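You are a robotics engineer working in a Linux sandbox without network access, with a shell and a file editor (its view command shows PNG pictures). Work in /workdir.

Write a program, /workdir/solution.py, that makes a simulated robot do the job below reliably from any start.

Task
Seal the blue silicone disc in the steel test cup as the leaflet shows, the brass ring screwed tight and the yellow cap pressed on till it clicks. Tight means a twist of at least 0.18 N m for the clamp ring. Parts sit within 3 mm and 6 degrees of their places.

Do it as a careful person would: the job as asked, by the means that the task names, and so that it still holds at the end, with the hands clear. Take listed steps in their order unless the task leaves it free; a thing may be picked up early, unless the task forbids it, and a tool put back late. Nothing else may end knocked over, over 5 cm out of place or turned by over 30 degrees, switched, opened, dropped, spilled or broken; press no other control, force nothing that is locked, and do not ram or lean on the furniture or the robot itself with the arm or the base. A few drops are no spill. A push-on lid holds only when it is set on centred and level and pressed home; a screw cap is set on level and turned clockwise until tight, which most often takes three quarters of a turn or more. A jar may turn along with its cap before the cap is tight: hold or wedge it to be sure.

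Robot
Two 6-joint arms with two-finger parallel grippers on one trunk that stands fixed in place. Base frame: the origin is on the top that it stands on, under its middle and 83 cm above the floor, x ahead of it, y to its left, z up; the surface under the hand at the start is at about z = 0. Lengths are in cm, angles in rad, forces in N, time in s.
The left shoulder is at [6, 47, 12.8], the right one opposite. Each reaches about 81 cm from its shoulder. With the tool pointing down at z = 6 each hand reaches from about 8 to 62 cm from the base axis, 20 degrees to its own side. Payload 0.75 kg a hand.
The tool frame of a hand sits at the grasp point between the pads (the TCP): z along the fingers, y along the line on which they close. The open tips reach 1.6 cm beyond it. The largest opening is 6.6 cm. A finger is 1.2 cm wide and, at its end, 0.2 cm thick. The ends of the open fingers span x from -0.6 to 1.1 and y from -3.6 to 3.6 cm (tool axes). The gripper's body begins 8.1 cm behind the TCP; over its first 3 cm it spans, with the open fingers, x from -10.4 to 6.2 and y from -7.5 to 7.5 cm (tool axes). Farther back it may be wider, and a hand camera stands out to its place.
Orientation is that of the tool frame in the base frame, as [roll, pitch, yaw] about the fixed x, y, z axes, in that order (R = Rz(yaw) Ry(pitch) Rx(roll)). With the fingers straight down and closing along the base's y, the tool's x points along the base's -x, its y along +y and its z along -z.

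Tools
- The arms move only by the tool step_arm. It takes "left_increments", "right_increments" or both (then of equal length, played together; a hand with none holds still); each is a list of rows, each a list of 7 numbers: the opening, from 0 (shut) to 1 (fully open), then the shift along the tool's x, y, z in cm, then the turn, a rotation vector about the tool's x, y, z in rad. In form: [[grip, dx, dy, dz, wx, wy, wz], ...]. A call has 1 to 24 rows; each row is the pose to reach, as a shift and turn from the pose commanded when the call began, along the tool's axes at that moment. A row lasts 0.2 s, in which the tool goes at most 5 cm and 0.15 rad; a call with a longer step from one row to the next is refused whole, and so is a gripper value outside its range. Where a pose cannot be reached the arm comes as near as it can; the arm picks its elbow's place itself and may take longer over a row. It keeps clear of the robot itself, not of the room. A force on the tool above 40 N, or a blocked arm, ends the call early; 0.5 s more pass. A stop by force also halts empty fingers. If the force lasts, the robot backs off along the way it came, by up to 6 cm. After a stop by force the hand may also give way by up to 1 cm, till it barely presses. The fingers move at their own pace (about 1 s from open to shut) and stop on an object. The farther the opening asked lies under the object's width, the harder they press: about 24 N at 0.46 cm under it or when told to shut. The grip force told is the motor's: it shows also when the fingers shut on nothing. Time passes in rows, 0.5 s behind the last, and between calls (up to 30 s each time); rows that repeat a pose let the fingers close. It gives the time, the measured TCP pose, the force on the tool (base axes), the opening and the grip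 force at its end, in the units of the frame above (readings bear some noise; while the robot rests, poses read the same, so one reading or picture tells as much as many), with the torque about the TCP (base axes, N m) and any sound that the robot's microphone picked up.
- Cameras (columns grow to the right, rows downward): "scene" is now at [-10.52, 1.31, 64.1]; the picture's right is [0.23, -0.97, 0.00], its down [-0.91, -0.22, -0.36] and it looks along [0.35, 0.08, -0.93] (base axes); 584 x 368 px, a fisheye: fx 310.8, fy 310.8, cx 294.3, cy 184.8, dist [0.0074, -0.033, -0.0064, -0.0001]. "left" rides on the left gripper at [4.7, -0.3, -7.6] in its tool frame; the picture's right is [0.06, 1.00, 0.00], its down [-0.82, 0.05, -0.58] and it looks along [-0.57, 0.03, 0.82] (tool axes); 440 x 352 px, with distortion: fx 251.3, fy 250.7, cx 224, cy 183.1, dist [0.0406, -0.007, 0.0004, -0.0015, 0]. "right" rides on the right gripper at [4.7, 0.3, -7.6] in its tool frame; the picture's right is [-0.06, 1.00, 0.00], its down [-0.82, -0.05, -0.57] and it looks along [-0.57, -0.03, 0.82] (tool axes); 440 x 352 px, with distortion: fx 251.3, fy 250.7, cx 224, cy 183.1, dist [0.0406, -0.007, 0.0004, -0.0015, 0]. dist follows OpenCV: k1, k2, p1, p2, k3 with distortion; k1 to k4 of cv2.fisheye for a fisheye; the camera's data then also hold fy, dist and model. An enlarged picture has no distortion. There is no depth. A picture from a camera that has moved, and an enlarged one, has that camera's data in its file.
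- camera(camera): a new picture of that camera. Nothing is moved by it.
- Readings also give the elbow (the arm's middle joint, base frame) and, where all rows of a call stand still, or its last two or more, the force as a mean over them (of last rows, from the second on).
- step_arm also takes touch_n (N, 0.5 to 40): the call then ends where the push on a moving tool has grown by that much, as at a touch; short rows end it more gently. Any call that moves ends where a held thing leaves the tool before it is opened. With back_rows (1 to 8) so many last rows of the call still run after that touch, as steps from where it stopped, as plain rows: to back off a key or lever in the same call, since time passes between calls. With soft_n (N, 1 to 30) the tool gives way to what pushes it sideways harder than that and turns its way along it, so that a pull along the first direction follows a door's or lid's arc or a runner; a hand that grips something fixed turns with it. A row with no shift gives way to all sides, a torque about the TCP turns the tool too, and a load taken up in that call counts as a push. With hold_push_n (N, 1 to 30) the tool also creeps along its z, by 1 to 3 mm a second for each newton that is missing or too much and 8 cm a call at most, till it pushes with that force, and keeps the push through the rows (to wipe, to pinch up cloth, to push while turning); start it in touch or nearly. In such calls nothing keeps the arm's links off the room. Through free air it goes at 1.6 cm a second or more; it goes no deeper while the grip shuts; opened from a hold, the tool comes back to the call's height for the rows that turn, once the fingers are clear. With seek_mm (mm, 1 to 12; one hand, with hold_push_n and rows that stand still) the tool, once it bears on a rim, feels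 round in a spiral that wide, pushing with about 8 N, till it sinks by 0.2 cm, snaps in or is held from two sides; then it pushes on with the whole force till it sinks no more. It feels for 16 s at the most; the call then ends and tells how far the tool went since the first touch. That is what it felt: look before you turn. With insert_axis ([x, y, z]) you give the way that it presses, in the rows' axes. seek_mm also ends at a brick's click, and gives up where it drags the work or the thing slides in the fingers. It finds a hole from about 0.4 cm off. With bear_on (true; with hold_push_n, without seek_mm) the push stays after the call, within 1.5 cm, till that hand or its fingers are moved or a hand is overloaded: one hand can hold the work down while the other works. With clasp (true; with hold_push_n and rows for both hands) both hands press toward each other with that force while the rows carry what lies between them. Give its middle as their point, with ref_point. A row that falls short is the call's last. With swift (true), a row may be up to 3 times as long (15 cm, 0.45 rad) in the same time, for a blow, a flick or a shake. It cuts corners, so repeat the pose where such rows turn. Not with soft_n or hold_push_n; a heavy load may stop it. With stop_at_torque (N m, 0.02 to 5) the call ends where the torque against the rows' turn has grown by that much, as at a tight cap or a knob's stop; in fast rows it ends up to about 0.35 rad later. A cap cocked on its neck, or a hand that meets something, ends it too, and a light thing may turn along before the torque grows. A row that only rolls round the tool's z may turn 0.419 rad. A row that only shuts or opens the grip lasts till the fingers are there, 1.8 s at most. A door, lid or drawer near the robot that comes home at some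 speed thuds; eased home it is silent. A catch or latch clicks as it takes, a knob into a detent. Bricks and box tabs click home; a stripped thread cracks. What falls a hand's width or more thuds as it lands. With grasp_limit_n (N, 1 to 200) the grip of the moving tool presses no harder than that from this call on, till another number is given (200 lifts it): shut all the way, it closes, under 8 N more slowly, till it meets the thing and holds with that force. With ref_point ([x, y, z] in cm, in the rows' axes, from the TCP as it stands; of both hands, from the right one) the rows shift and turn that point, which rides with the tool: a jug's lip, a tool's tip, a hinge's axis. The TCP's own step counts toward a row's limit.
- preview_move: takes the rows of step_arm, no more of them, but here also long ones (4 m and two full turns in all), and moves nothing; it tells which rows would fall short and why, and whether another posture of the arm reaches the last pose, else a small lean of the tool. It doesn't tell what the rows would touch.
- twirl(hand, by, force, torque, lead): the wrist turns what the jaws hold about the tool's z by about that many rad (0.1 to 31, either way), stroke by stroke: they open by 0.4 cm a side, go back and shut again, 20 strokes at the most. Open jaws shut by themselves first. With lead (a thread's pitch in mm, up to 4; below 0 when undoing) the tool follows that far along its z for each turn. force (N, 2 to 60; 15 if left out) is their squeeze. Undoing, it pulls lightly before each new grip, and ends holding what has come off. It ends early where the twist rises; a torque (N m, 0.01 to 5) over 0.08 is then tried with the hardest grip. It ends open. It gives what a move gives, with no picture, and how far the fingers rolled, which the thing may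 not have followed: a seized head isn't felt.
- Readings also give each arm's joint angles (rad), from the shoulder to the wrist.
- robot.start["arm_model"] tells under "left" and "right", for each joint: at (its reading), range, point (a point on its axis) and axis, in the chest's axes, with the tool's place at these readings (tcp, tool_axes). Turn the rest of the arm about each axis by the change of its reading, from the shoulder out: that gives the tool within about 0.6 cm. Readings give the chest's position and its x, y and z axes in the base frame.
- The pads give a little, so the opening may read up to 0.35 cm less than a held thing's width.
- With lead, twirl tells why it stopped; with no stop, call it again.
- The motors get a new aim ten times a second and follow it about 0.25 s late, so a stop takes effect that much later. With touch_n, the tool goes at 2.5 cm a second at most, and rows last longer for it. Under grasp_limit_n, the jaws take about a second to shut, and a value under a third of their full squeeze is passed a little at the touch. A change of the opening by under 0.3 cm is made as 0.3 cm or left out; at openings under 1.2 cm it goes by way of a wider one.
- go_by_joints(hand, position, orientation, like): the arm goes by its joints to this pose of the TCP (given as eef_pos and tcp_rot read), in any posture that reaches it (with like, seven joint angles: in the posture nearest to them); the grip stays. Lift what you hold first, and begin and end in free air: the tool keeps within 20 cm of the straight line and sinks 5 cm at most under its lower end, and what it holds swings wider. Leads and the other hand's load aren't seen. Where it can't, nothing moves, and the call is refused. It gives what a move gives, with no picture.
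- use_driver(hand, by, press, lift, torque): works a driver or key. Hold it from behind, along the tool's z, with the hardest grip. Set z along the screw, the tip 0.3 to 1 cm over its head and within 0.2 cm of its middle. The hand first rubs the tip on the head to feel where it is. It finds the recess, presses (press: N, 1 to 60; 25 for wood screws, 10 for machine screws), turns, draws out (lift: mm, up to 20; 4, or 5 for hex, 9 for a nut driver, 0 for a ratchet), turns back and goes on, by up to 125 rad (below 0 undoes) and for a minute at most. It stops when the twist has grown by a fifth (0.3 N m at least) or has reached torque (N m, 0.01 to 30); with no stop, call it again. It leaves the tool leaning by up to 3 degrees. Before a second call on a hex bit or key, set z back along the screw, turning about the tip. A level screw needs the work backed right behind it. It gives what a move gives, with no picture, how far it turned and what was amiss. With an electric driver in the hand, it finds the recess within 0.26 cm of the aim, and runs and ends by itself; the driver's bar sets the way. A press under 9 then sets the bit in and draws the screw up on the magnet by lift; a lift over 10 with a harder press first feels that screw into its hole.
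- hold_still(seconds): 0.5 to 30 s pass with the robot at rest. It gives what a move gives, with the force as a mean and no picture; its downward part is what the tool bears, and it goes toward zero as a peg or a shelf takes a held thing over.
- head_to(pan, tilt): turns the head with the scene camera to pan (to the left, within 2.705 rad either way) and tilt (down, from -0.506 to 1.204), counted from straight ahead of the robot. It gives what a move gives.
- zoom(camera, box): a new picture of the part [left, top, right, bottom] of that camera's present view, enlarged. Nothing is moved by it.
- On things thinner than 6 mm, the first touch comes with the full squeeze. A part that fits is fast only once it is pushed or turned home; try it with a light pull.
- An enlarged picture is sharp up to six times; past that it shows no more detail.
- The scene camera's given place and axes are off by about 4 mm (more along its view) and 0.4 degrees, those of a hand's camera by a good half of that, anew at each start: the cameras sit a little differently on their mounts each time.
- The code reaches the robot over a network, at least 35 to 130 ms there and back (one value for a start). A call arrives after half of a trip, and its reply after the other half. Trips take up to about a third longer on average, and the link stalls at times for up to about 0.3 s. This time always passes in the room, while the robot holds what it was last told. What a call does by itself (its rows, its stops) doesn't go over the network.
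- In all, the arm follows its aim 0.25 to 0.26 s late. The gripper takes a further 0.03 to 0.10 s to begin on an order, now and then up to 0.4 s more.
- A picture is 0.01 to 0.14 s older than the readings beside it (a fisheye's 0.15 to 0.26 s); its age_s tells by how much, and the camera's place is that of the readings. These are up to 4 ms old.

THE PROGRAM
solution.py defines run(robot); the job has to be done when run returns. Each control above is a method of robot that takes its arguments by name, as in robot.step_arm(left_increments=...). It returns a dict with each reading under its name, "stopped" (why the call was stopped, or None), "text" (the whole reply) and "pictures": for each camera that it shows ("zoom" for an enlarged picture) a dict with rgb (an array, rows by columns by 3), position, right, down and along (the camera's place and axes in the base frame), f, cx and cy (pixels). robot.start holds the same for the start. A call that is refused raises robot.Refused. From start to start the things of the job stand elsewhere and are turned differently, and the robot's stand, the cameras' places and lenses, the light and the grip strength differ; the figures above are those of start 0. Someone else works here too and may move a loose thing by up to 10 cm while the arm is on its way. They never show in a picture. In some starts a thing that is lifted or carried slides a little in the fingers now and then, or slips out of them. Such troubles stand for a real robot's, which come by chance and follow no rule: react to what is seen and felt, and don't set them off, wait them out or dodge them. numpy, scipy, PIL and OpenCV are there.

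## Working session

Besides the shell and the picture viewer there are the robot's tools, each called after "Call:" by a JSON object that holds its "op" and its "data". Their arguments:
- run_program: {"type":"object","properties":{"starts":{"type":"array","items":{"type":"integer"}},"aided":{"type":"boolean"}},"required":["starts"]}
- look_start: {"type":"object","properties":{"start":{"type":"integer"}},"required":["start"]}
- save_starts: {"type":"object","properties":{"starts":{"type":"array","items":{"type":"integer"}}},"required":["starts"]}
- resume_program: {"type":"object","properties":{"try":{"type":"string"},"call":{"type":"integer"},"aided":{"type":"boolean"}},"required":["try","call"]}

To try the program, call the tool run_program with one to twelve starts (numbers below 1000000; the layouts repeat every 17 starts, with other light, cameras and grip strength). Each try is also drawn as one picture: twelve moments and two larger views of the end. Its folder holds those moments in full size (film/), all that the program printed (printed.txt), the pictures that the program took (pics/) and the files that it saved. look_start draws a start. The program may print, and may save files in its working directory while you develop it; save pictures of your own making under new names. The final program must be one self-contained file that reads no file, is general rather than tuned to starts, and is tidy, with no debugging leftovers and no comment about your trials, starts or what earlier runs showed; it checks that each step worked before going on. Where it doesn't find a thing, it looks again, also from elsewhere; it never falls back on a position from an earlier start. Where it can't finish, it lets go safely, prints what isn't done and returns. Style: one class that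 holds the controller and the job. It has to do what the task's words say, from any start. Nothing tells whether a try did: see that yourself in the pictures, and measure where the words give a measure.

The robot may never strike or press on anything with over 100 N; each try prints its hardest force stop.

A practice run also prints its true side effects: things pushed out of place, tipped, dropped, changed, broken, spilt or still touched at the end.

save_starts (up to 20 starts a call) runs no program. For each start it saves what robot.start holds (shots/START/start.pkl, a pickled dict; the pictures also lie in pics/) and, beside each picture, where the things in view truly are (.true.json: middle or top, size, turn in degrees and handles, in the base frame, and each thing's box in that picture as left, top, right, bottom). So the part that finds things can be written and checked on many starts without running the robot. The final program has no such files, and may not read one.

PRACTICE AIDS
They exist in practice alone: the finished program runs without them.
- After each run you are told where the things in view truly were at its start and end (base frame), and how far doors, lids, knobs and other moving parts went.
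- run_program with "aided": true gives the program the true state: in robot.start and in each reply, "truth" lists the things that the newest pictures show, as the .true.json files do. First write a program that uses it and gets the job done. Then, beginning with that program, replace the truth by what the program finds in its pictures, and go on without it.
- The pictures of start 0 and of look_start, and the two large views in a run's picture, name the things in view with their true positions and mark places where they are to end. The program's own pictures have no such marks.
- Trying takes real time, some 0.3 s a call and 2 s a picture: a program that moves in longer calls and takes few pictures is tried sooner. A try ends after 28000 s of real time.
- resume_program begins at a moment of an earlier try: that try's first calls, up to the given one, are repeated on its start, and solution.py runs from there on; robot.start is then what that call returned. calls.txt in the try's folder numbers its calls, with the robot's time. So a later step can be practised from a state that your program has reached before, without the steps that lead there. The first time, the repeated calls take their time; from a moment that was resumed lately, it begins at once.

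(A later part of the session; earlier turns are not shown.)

```bash
cd /workdir; wc -l src/*.py; cat src/00_head.py
```

```text
  112 src/00_head.py
  169 src/10_motion.py
  249 src/20_vision.py
  134 src/25_search.py
  260 src/30_skills.py
  221 src/40_job.py
   76 src/90_dev.py
 1221 total
from types import SimpleNamespace

import cv2
import numpy as np
from scipy.optimize import least_squares
from scipy.spatial.transform import Rotation

HANDS = {"left": 1.0, "right": -1.0}
JOINTS = [0, 1, 3, 4, 5, 6]
UP = np.array([0.0, 0.0, 1.0])
DOWN = np.diag([-1.0, 1.0, -1.0])
FRICTION = np.array([6.0, 16.0, 14.0, 5.0, 5.0, 5.5]) * 1e-3
STIFFNESS = 17000.0
STROKE = 6.6
SHOULDER = (6.0, 47.0)
TRUNK_ROOM = 16.5
CARRY_HEIGHT = 3.4
TIGHT = 0.18
TIP = np.array([0.6, 0.0, 1.6])
# A finger's outline in the tool frame, y counted from half the opening.
FINGER = np.array([[1.41, 0.86, 0.0], [1.11, 0.14, 1.6], [1.11, -0.02, 1.6], [0.12, -0.03, 1.57], [-0.63, 0.18, -0.5]])

# The circular edges of each part: radius, height from the part's top, and the side that they are on:
# outer (1) or inner (-1), doubled for an edge that shows only where it is the part's outline.
EDGES = {
    "cup": [(2.36, 0, 1), (2.26, 0, -1), (2.145, -0.155, -1), (2.6, -1.39, 1), (2.7, -1.51, 1)],
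    "capsule": [(1.22, 0, 1), (1.35, 0, 1), (1.5, -0.18, 1), (1.5, -1.9, 1)],
    "gasket": [(2.1, 0, 2), (1.59, 0, -2), (2.1, -0.2, 1)],
    "disc": [(2.1, 0, 1)],
    "slip ring": [(2.1, -0.07, 1), (1.585, -0.07, -1), (2.1, -0.63, 1)],
    "clamp ring": [(1.63, 0, -1), (1.85, 0, 1), (1.945, -0.146, 1), (1.945, -0.8, 1), (2.8, -0.8, 1)],
    "cap": [(2.2, 0, 1), (2.3, -0.13, 1), (2.3, -1.19, 1)],
}
# A gasket that lies in the cup shows only its hole.
HOLE = [(1.59, 0, -2), (1.59, -0.2, -1)]
# Width and height, the height of its top as it lies ready, how far under its top it is taken and how hard (N).
PARTS = {name: SimpleNamespace(width=w, height=h, lies=z, depth=d, force=f) for name, (w, h, z, d, f) in {
    "cup": (5.4, 4.4, 4.4, 2.4, 20.0),
    "capsule": (3.0, 2.0, 2.8, 1.1, 6.0),
    "gasket": (4.2, 0.2, 1.8, 0.42, 1.0),
    "disc": (4.2, 0.2, 1.8, 0.36, 3.0),
    "slip ring": (4.2, 0.7, 2.3, 0.6, 3.0),
    "clamp ring": (5.6, 2.3, 2.7, 1.8, 20.0),
    "cap": (4.6, 1.2, 1.6, 0.9, 8.0),
}.items()}
# The leaflet's steps, and the height of each part's top over the cup's rim once it is fitted.
ORDER = ("capsule", "gasket", "disc", "gasket", "slip ring", "clamp ring", "cap")
FITTED = (-1.55, -0.9, -0.7, -0.5, 0.15, 1.4, 1.8)
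CELLS = [(x, y) for x in range(0, 51, 5) for y in range(-40, 41, 5)]


def turn(vector):
    return cv2.Rodrigues(np.array(vector, float))[0]


def turn_of(matrix):
    return Rotation.from_matrix(matrix).as_rotvec()


def unit(vector):
    return vector / np.linalg.norm(vector, axis=-1, keepdims=True)


def tilt_to(normal):
    """The shortest turn that takes the vertical to this direction."""
    return turn(np.array([-normal[1], normal[0], 0.0]) / np.sinc(np.arccos(min(normal[2], 1.0)) / np.pi))


def circle(radius, height=0.0, count=48):
    angle = np.linspace(0, 2 * np.pi, count, endpoint=False)
    return np.c_[radius * np.cos(angle), radius * np.sin(angle), np.full(count, height)]


def project(view, points):
    local = (points - view.place) @ view.axes.T
    return view.middle + view.f * local[..., :2] / local[..., 2:]


def sample(image, pixels):
    pixels = np.asarray(pixels, np.float32)
    flat = pixels.reshape(-1, pixels.shape[-2], 2)
    values = cv2.remap(image, flat[..., 0], flat[..., 1], cv2.INTER_LINEAR, borderMode=cv2.BORDER_REPLICATE)
    return values.reshape(pixels.shape[:-1] + image.shape[2:])


class Job:
    def __init__(self, robot):
        self.robot = robot
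        self.state = robot.start
        self.model = robot.start["arm_model"]
        self.chest = np.array(robot.start["chest position"], float)
        self.grip = {h: 1.0 for h in HANDS}
        self.aim = {h: self.pose(h) for h in HANDS}
        # per joint: the middle and the half width of its dead band, and their covariance
        self.band = {h: np.stack([np.zeros(6), FRICTION], 1) for h in HANDS}
        self.band_cov = {h: np.array([np.diag([1e-4, (w / 3) ** 2]) for w in FRICTION]) for h in HANDS}
        # the turn from the tool's axes as read to its true axes
        self.lean = {h: np.eye(3) for h in HANDS}
        self.mount = {h: self.camera_mount(h) for h in HANDS}
        self.hand = "left"
        self.held = None
        self.heard = ""
        # scene pictures, and the places in them that are known to hold nothing any more
        self.tiles, self.spent = [], []
        # the cup's place in the scene; the top of what the next part goes on, as the working hand sees it
        self.cup = self.seat = None
        # how far each hand's readings lie from the scene's
        self.offset = {h: np.zeros(3) for h in HANDS}
        self.stack = []
        self.lifted = False
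        self.reach = 55.8
```

```bash
cd /workdir; cat src/10_motion.py
```

```text
    # ------------------------------------------------------------ kinematics

    def call(self, name, **arguments):
        reply = getattr(self.robot, name)(**arguments)
        if "left_eef_pos" in reply:
            self.state = reply
        self.heard += str(reply.get("heard") or "")
        return reply

    def pose(self, hand):
        """The tool's place and axes as the motors tell them."""
        return (np.array(self.state[hand + "_eef_pos"], float),
                Rotation.from_euler("xyz", self.state[hand + "_tcp_rot"]).as_matrix())

    def forward(self, hand, q):
        """Tool place, tool axes and Jacobian at these joint angles."""
        model = self.model[hand]
        rot, shift, axes, points = np.eye(3), self.chest.copy(), [], []
        for angle, j in zip(q, JOINTS):
            axis, point = unit(np.array(model["axis"][j])), np.array(model["point"][j])
            axes.append(rot @ axis)
            points.append(rot @ point + shift)
            step = cv2.Rodrigues(axis * (angle - model["at"][j]))[0]
            shift, rot = rot @ (point - step @ point) + shift, rot @ step
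        place = rot @ model["tcp"] + shift
        jacobian = np.vstack([np.cross(axes, place - np.array(points)).T, np.array(axes).T])
        return place, rot @ np.array(model["tool_axes"]).T, jacobian

    def inverse(self, hand, place, rot, q):
        """Joint angles near q for a tool pose, or None where it is out of reach."""
        limits = np.array(self.model[hand]["range"])[JOINTS]
        q = np.array(q, float)
        for _ in range(40):
            at, axes, jacobian = self.forward(hand, q)
            change = np.linalg.lstsq(jacobian, np.r_[place - at, turn_of(rot @ axes.T)], rcond=None)[0]
            size = np.abs(change).max()
            if size < 1e-5:
                return q
            q = np.clip(q + change * min(1.0, 0.3 / size), limits[:, 0], limits[:, 1])
        return None

    def joints(self, hand):
        """Joint angles, refined by the tool's pose since both readings are rounded."""
        q = np.array(self.state[hand + "_joint angles"])[JOINTS]
        place, rot = self.pose(hand)
        at, axes, jacobian = self.forward(hand, q)
        weight = np.array([200.0] * 3 + [1500.0] * 3)
        miss = np.r_[place - at, turn_of(rot @ axes.T)] * weight
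        system = np.vstack([jacobian * weight[:, None], 1500.0 * np.eye(6)])
        return q + np.linalg.lstsq(system, np.r_[miss, np.zeros(6)], rcond=None)[0]

    # ---------------------------------------------------------------- motion

    def send(self, hand, poses, grips=None, **options):
        """Command a list of tool poses, one to a row."""
        grips = [self.grip[hand]] * len(poses) if grips is None else grips
        for first in range(0, len(poses), 24):
            place, rot = self.aim[hand]
            part = list(zip(poses[first:first + 24], grips[first:first + 24]))
            rows = [[float(v) for v in (grip, *(rot.T @ (p - place)), *turn_of(rot.T @ r))]
                    for (p, r), grip in part]
            reply = self.call("step_arm", **{hand + "_increments": rows}, **options)
            self.aim[hand], self.grip[hand] = part[-1]
            if reply["stopped"]:
                self.aim[hand] = self.pose(hand)
                self.band_cov[hand][:, 0, 0] += 2e-4
                break
        return reply

    def path(self, hand, place, rot, pace):
        """Joint angles along the straight way to a pose, easing in and out."""
        q = self.joints(hand)
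        start, axes = self.forward(hand, q)[:2]
        swing = turn_of(rot @ axes.T)
        count = int(np.ceil(1.5 * max(np.linalg.norm(place - start) / pace, np.linalg.norm(swing) / 0.12, 0.1)))
        angles = [q]
        for share in np.arange(1, count + 1) / count:
            share = share * share * (3 - 2 * share)
            q = self.inverse(hand, start + share * (place - start), turn(share * swing) @ axes, q)
            if q is None:
                return None
            angles.append(q)
        return np.array(angles)

    def follow(self, hand, angles, least=6e-4, **options):
        """Drive the joints along a path, leading each by its dead band, then relax them."""
        middle, width = self.band[hand].T
        idle = self.inverse(hand, *self.aim[hand], angles[0])
        idle = angles[0] - middle if idle is None else idle
        sense, aims = np.zeros(6), []
        reached = angles[0].copy()
        for q in angles[1:]:
            moving = np.abs(q - reached) > least
            sense = np.where(moving, np.sign(q - reached), sense)
            reached = np.where(moving, q, reached)
            aims.append(np.where(sense, q - middle + sense * width, idle))
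        rest = np.where(sense, angles[-1] - middle, idle)
        poses = [self.forward(hand, q)[:2] for q in aims + [aims[-1]] * 2 + [rest]]
        reply = self.send(hand, self.thin(self.aim[hand], poses), **options)
        if not reply["stopped"]:
            self.learn(hand, self.joints(hand) - aims[-1], sense, np.abs(angles[-1] - angles[0]).max())
        return reply

    @staticmethod
    def thin(start, poses):
        """Split steps that are too long for one row."""
        result = []
        for place, rot in poses:
            swing = turn_of(rot @ start[1].T)
            count = int(max(np.linalg.norm(place - start[0]) / 4.8, np.linalg.norm(swing) / 0.145)) + 1
            result += [(start[0] + (place - start[0]) * k / count, turn(swing * k / count) @ start[1])
                       for k in range(1, count + 1)]
            start = place, rot
        return result

    def learn(self, hand, lag, sense, travel):
        """Kalman update of each joint's dead band from how far it trailed its command."""
        for j in range(6):
            cov = self.band_cov[hand][j]
            cov += np.diag([(0.02 * travel) ** 2 + 3e-7, (0.005 * travel) ** 2 + 1e-7])
            if sense[j]:
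                row = np.array([1.0, -sense[j]])
                gain = cov @ row / (row @ cov @ row + 2e-6)
                self.band[hand][j] += gain * (lag[j] - row @ self.band[hand][j])
                cov -= np.outer(gain, row @ cov)
        self.band[hand][:, 0] = np.clip(self.band[hand][:, 0], -0.04, 0.04)
        self.band[hand][:, 1] = np.clip(self.band[hand][:, 1], 0.3 * FRICTION, 2.5 * FRICTION)

    def move(self, hand, place, rot, pace=3.0, **options):
        angles = self.path(hand, np.asarray(place, float), rot, pace)
        if angles is None and abs(self.joints(hand)[5]) > 1.0:
            self.roll(hand, -0.5 * np.sign(self.joints(hand)[5]))
            angles = self.path(hand, np.asarray(place, float), rot, pace)
        if angles is None:
            self.reach -= 1.5
            self.cup = self.seat = None
            raise RuntimeError(f"the {hand} hand can't reach {np.round(place)}")
        stopped = self.follow(hand, angles, **options)["stopped"]
        if stopped:
            raise RuntimeError(stopped)

    def nudge(self, hand, shift, wrist=False):
        """A small shift of the fingertips by the first three joints, or a finer, level one by the wrist."""
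        q = self.joints(hand)
        _, rot, jacobian = self.forward(hand, q)
        rates = jacobian[:3] + np.cross(jacobian[3:].T, rot @ TIP).T
        change = np.zeros(6)
        if wrist:
            change[3:5] = np.linalg.solve(rates[:2, 3:5], shift[:2])
        else:
            change[:3] = np.linalg.solve(rates[:, :3], shift)
        return self.follow(hand, np.array([q, q + change]), least=1e-3)

    def roll(self, hand, angle, step=0.4, **options):
        """Turn the last joint alone, to this angle."""
        place, rot = self.aim[hand]
        swing = angle - self.inverse(hand, place, rot, self.joints(hand))[5]
        count = int(abs(swing) / step) + 1
        return self.send(hand, [(place, rot @ turn(UP * swing * k / count)) for k in range(1, count + 1)], **options)

    def press(self, hand, force, rows=4, **options):
        """Bear straight down with about this force, by loading the joints from where they stand."""
        q = self.joints(hand)
        start = self.inverse(hand, *self.aim[hand], q)
        goal = q - self.band[hand][:, 0]
        goal[:3] -= self.forward(hand, q)[2][2, :3] * force / STIFFNESS
        poses = [self.forward(hand, start + (goal - start) * k / rows)[:2] for k in range(1, rows + 1)]
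        return self.send(hand, self.thin(self.aim[hand], poses), **options)
```

```bash
cd /workdir; cat src/20_vision.py
```

```text
    # ---------------------------------------------------------------- vision

    def camera_mount(self, hand):
        """A hand camera in its tool's frame, with the part of its view that shows the work."""
        picture = self.robot.start["pictures"][hand]
        place, rot = self.pose(hand)
        mount = SimpleNamespace(place=rot.T @ (np.array(picture["position"]) - place), f=picture["f"],
                                axes=np.array([picture[k] for k in ("right", "down", "along")]) @ rot,
                                middle=np.array([picture["cx"], picture["cy"]]), quality=0.0)
        half = picture["f"] * np.array([0.45, 0.36])
        middle = project(mount, TIP + [0.0, 0.0, 2.0])
        mount.box = [int(round(v)) for v in (*(middle - half), *(middle + half))]
        return mount

    @staticmethod
    def prepare(picture):
        """A picture with its camera and its field of edge directions (as doubled angles)."""
        rgb = cv2.GaussianBlur(np.asarray(picture["rgb"], np.float32), (0, 0), 0.7)
        tone = np.sqrt(rgb + 8.0)
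        soft = cv2.GaussianBlur(tone, (0, 0), 0.7)
        gx, gy = cv2.Sobel(soft, -1, 1, 0, scale=0.125), cv2.Sobel(soft, -1, 0, 1, scale=0.125)
        power = (gx * gx + gy * gy).sum(2)
        floor = 12.0 * np.median(power) + 0.002
        field = np.dstack([(gx * gx - gy * gy).sum(2), (2 * gx * gy).sum(2)]) / (power + floor)[..., None]
        return SimpleNamespace(rgb=rgb, tone=tone, field=field.astype(np.float32), noise=np.sqrt(floor),
                               free=np.ones(rgb.shape[:2], np.uint8), place=np.array(picture["position"]),
                               axes=np.array([picture[k] for k in ("right", "down", "along")]), f=picture["f"],
                               middle=np.array([picture["cx"], picture["cy"]]))

    @staticmethod
    def rims(edges, view, centre, normal, count=96):
        """Points of a part's edges that face the camera, and their directions, in the part's frame."""
        angle = np.linspace(0, 2 * np.pi, count, endpoint=False)
        radial = np.stack([np.cos(angle), np.sin(angle), 0 * angle], 1)
        eye = (view.place - centre) @ tilt_to(normal)
        points, along = [], []
        for radius, height, side in edges:
            ring, seen = radius * radial + height * UP, np.ones(count, bool)
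            if abs(side) > 1:
                seen = side * (radial @ eye - radius) < 0
            for other, above, other_side in edges:
                if other_side * side > 0 and above > height:
                    cut = ring + (eye - ring) * (above - height) / (eye[2] - height)
                    seen &= side * (np.hypot(cut[:, 0], cut[:, 1]) - other) > 0.02
            points.append(ring[seen])
            along.append(np.cross(UP, radial[seen]))
        return np.vstack(points), np.vstack(along)

    @staticmethod
    def trace(view, points, along):
        """Where edge points fall in a picture, their normals there, and which of them can be seen."""
        pixels = project(view, points)
        way = unit(project(view, points + 0.01 * along) - pixels)
        inside = ((pixels > 3) & (pixels < np.array(view.free.shape[::-1]) - 4)).all(1)
        return pixels, way[:, ::-1] * [1, -1], inside & (sample(view.free, pixels) > 0)

    def match(self, view, points, along, reach):
        """The best shift of these edges across the view, within reach (cm), and its score."""
        pixels, normals, seen = self.trace(view, points, along)
        middle = points.mean(0)
        depth = (middle - view.place) @ view.axes[2]
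        span = int(reach * view.f / depth) + 1
        low = np.floor(pixels.min(0)).astype(int) - 1
        spot = np.rint(pixels - low).astype(int)
        template = np.zeros((*(spot.max(0) + 2)[::-1], 2), np.float32)
        doubled = np.stack([normals[:, 0] ** 2 - normals[:, 1] ** 2, 2 * normals[:, 0] * normals[:, 1]], 1)
        np.add.at(template, (spot[:, 1], spot[:, 0]), doubled)
        window = cv2.warpAffine(view.field * view.free[..., None], np.c_[np.eye(2), span - low],
                                tuple(int(n) + 2 * span for n in template.shape[1::-1]))
        _, score, _, best = cv2.minMaxLoc(cv2.matchTemplate(window, template, cv2.TM_CCORR))
        return score / len(points), (np.array(best) - span) * depth / view.f @ view.axes[:2]

    def find_edges(self, view, points, along, width):
        """The strongest edge within some pixels of each point: its place, normal and whether there is one."""
        pixels, normals, seen = self.trace(view, points, along)
        steps = np.arange(-width - 1, width + 1.01, 0.5)
        across = pixels[:, None] + steps[:, None] * normals[:, None]
        side = (normals[:, ::-1] * [1.5, -1.5])[:, None]
        profile = sum(sample(view.tone, across + k * side) for k in (-1, 0, 1)) / 3
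        slope = np.linalg.norm(profile[:, 2:] - profile[:, :-2], axis=2)
        peak = slope[:, 1:-1].argmax(1) + 1
        before, top, after = (slope[np.arange(len(peak)), peak + k] for k in (-1, 0, 1))
        found = seen & (top >= before) & (top >= after) & (top > 0.8 * view.noise)
        offset = steps[1:-1][peak] + 0.25 * (before - after) / (before - 2 * top + after - 1e-9)
        return pixels + offset[:, None] * normals, normals, found, seen

    def refine(self, view, edges, centre, normal, prior, widths=(3.0, 2.0, 1.5)):
        """Fit a part's edges to the picture; prior is a guess and its spreads (cm, cm upward, rad)."""
        guess = np.r_[prior[0], prior[1][:2]]
        weight = 1.0 / np.array(prior[2])[[0, 0, 1, 2, 2]]
        x = np.r_[centre, normal[:2]]

        def split(x):
            return x[:3], np.r_[x[3:], np.sqrt(max(1 - x[3:] @ x[3:], 0.1))]

        for width in widths:
            points, along = self.rims(edges, view, *split(x))
            rot = tilt_to(split(x)[1])
            spots, normals, found, seen = self.find_edges(view, x[:3] + points @ rot.T, along @ rot.T, width)

            def misses(x):
                pixels = project(view, x[:3] + points[found] @ tilt_to(split(x)[1]).T)
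                return ((pixels - spots[found]) * normals[found]).sum(1)

            for _ in range(5):
                miss = misses(x)
                slope = np.stack([misses(x + step) - miss for step in 1e-4 * np.eye(5)], 1) * 1e4
                trust = 0.5 / (1 + (4 * miss / width) ** 2)
                system = slope.T @ (trust[:, None] * slope) + np.diag(weight ** 2)
                x = x - np.linalg.solve(system, slope.T @ (trust * miss) + weight ** 2 * (x - guess))
        centre, normal = split(x)
        good = np.abs(misses(x)) < 0.7
        return SimpleNamespace(centre=centre, normal=normal, quality=good.sum() / max(seen.sum(), 40),
                               seen=seen.mean(), spread=np.sqrt(np.diag(np.linalg.inv(system))))

    def locate(self, view, edges, centre, normal, spreads):
        """Search for a part round a guess of its top's centre and its axis, then fit it."""
        reach, rise, tilt = 2.5 * np.array(spreads)
        sight = unit(centre - view.place)
        grid = np.arange(-5, 6) * np.clip(tilt / 2.3, 0.05, 0.1)
        trials = []
        for lean in (unit(normal + [a, b, 0]) for a in grid for b in grid if np.hypot(a, b) <= tilt):
            points, along = (v @ tilt_to(lean).T for v in self.rims(edges, view, centre, lean, 64))
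            for step in np.arange(-int(rise / 0.25), int(rise / 0.25) + 1) * 0.25:
                start = centre + step * sight
                score, shift = self.match(view, start + points, along, reach)
                trials.append((score, start + shift, lean))
        trials.sort(key=lambda trial: -trial[0])
        starts = [(centre, normal)] + [trial[1:] for trial in trials[:min(3 + len(trials) // 25, 16)]]
        fits = [self.refine(view, edges, *start, (centre, normal, spreads)) for start in starts]
        return max(fits, key=lambda fit: fit.quality)

    def tool(self, hand):
        """The tool's place and its true axes, as far as they are known."""
        place, rot = self.pose(hand)
        return place, self.lean[hand] @ rot

    def enlarge(self, camera, box):
        return self.prepare(self.call("zoom", camera=camera, box=[int(v) for v in box])["pictures"]["zoom"])

    def look(self, hand):
        """An enlarged picture of what lies at and beyond a hand's fingertips."""
        view = self.enlarge(hand, self.mount[hand].box)
        self.anchor(hand, view)
        return view

    def anchor(self, hand, view):
        place, rot = self.tool(hand)
        view.place, view.axes = place + rot @ self.mount[hand].place, self.mount[hand].axes @ rot.T

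    def fingers(self, hand, opening):
        """The outlines of both fingers in the base frame."""
        place, rot = self.tool(hand)
        return [place + (FINGER + [0, opening / 2, 0]) * [1, side, 1] @ rot.T for side in (-1, 1)]

    def calibrate(self, hand, view):
        """Correct the camera's place on the hand by where it sees the empty fingers."""
        share = np.linspace(0.1, 0.9, 16)[:, None]
        lines = [(f[k], f[k + 1] - f[k]) for f in self.fingers(hand, STROKE * self.grip[hand]) for k in (0, 2, 3)]
        points = np.vstack([start + share * way for start, way in lines])
        along = np.vstack([unit(way) + 0 * share for _, way in lines])
        sights = np.arange(-0.75, 0.8, 0.15)[:, None] * view.axes[2]
        _, shift = max(((score, sight + shift) for sight in sights
                        for score, shift in [self.match(view, points + sight, along, 0.6)]), key=lambda t: t[0])
        for width in (3.0, 2.0):
            spots, normals, found, seen = self.find_edges(view, points + shift, along, width)
            fit = least_squares(lambda s: np.r_[((project(view, points + s) - spots) * normals).sum(1)[found], s],
                                shift, loss="cauchy", f_scale=0.5)
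            shift = fit.x
        quality = np.sum(np.abs(fit.fun[:-3]) < 0.7) / max(seen.sum(), 50)
        if quality > max(0.7, self.mount[hand].quality):
            self.mount[hand].quality = quality
            self.mount[hand].place = self.mount[hand].place - self.tool(hand)[1].T @ shift
            self.anchor(hand, view)
        return quality, shift

    def hide_fingers(self, hand, view):
        for finger in self.fingers(hand, self.state[hand + "_opening"]):
            pixels = project(view, finger)
            far = [pixels[end] + 9 * (pixels[end] - pixels[start]) for start, end in ((3, 4), (1, 0))]
            outline = np.rint(np.vstack([pixels[1:], far])).astype(np.int32)
            cv2.fillPoly(view.free, [outline], 0)
            cv2.polylines(view.free, [outline], True, 0, 9)

    @staticmethod
    def hide_part(view, name, centre, normal, margin=5):
        rings = [circle(radius, height) for radius, height, _ in EDGES[name]]
        points = np.vstack(rings + [circle(rings[-1][0, 0], -PARTS[name].height)])
        outline = cv2.convexHull(np.rint(project(view, centre + points @ tilt_to(normal).T)).astype(np.int32))
        cv2.fillPoly(view.free, [outline], 0)
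        cv2.polylines(view.free, [outline], True, 0, margin)

    @staticmethod
    def hide_all_but_mouth(view, rim):
        mouth = np.zeros_like(view.free)
        cv2.fillPoly(mouth, [np.rint(project(view, rim + circle(2.07, -0.155))).astype(np.int32)], 1)
        view.free = view.free * mouth

    def level(self, hand, view, fit):
        """Correct the tool's lean by a part that is known to lie level."""
        change = tilt_to(fit.normal).T
        place = self.pose(hand)[0]
        self.lean[hand] = change @ self.lean[hand]
        fit.centre, fit.normal = place + change @ (fit.centre - place), UP
        self.anchor(hand, view)

    @staticmethod
    def colour(view, fit, radius, height=0.0):
        """Red and blue over green, and the brightness, along a circle on a part."""
        pixels = project(view, fit.centre + circle(radius, height) @ tilt_to(fit.normal).T)
        seen = sample(view.free, pixels) > 0
        red, green, blue = np.median(sample(view.rgb, pixels)[seen if seen.any() else ~seen], 0) + 1.0
        return SimpleNamespace(red=red / green, blue=blue / green, value=max(red, green, blue))

    def looks_like(self, view, name, fit):
        """Whether what was fitted has the colours of this part."""
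        band, middle = self.colour(view, fit, 1.85), self.colour(view, fit, 0.7)
        grey = abs(band.red - 1) < 0.2 and abs(band.blue - 1) < 0.2
        if name == "capsule":
            return middle.blue > 0.8 and self.colour(view, fit, 1.42, -0.08).red > 1.1 * middle.red
        if name == "gasket":
            return band.value < 95 and band.blue > 0.7
        if name == "disc":
            return band.red < 0.87 and band.blue > 1.03 and middle.red < 0.87
        if name == "slip ring":
            return grey and band.value > 95 and (middle.value < 0.95 * band.value or middle.red < 0.8)
        if name == "clamp ring":
            flange = self.colour(view, fit, 2.4, -0.8)
            return flange.blue < 0.78 and (middle.blue > 0.75 or middle.value < 0.7 * flange.value)
        if name == "cap":
            return band.blue < 0.68 and middle.blue < 0.68 and middle.value > max(0.7 * band.value, 70)
        return abs(self.colour(view, fit, 2.5, -0.7).blue - 1) < 0.25

    def scan(self, view, name, edges, height):
        """All places of a scene picture that may hold this part, with their scores."""
        found = []
        for x, y in CELLS:
            centre = np.array([x, y, height])
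            pixel = project(view, centre)
            if pixel.min() < 0 or (pixel > view.free.shape[::-1]).any():
                continue
            points, along = self.rims(edges, view, centre, UP, 64)
            score, shift = self.match(view, centre + points, along, 2.8)
            ray = centre + shift - view.place
            fit = SimpleNamespace(centre=view.place + ray * (height - view.place[2]) / ray[2], normal=UP)
            if score > 0.1 and self.looks_like(view, name, fit):
                found.append((score, fit.centre))
        return found
```

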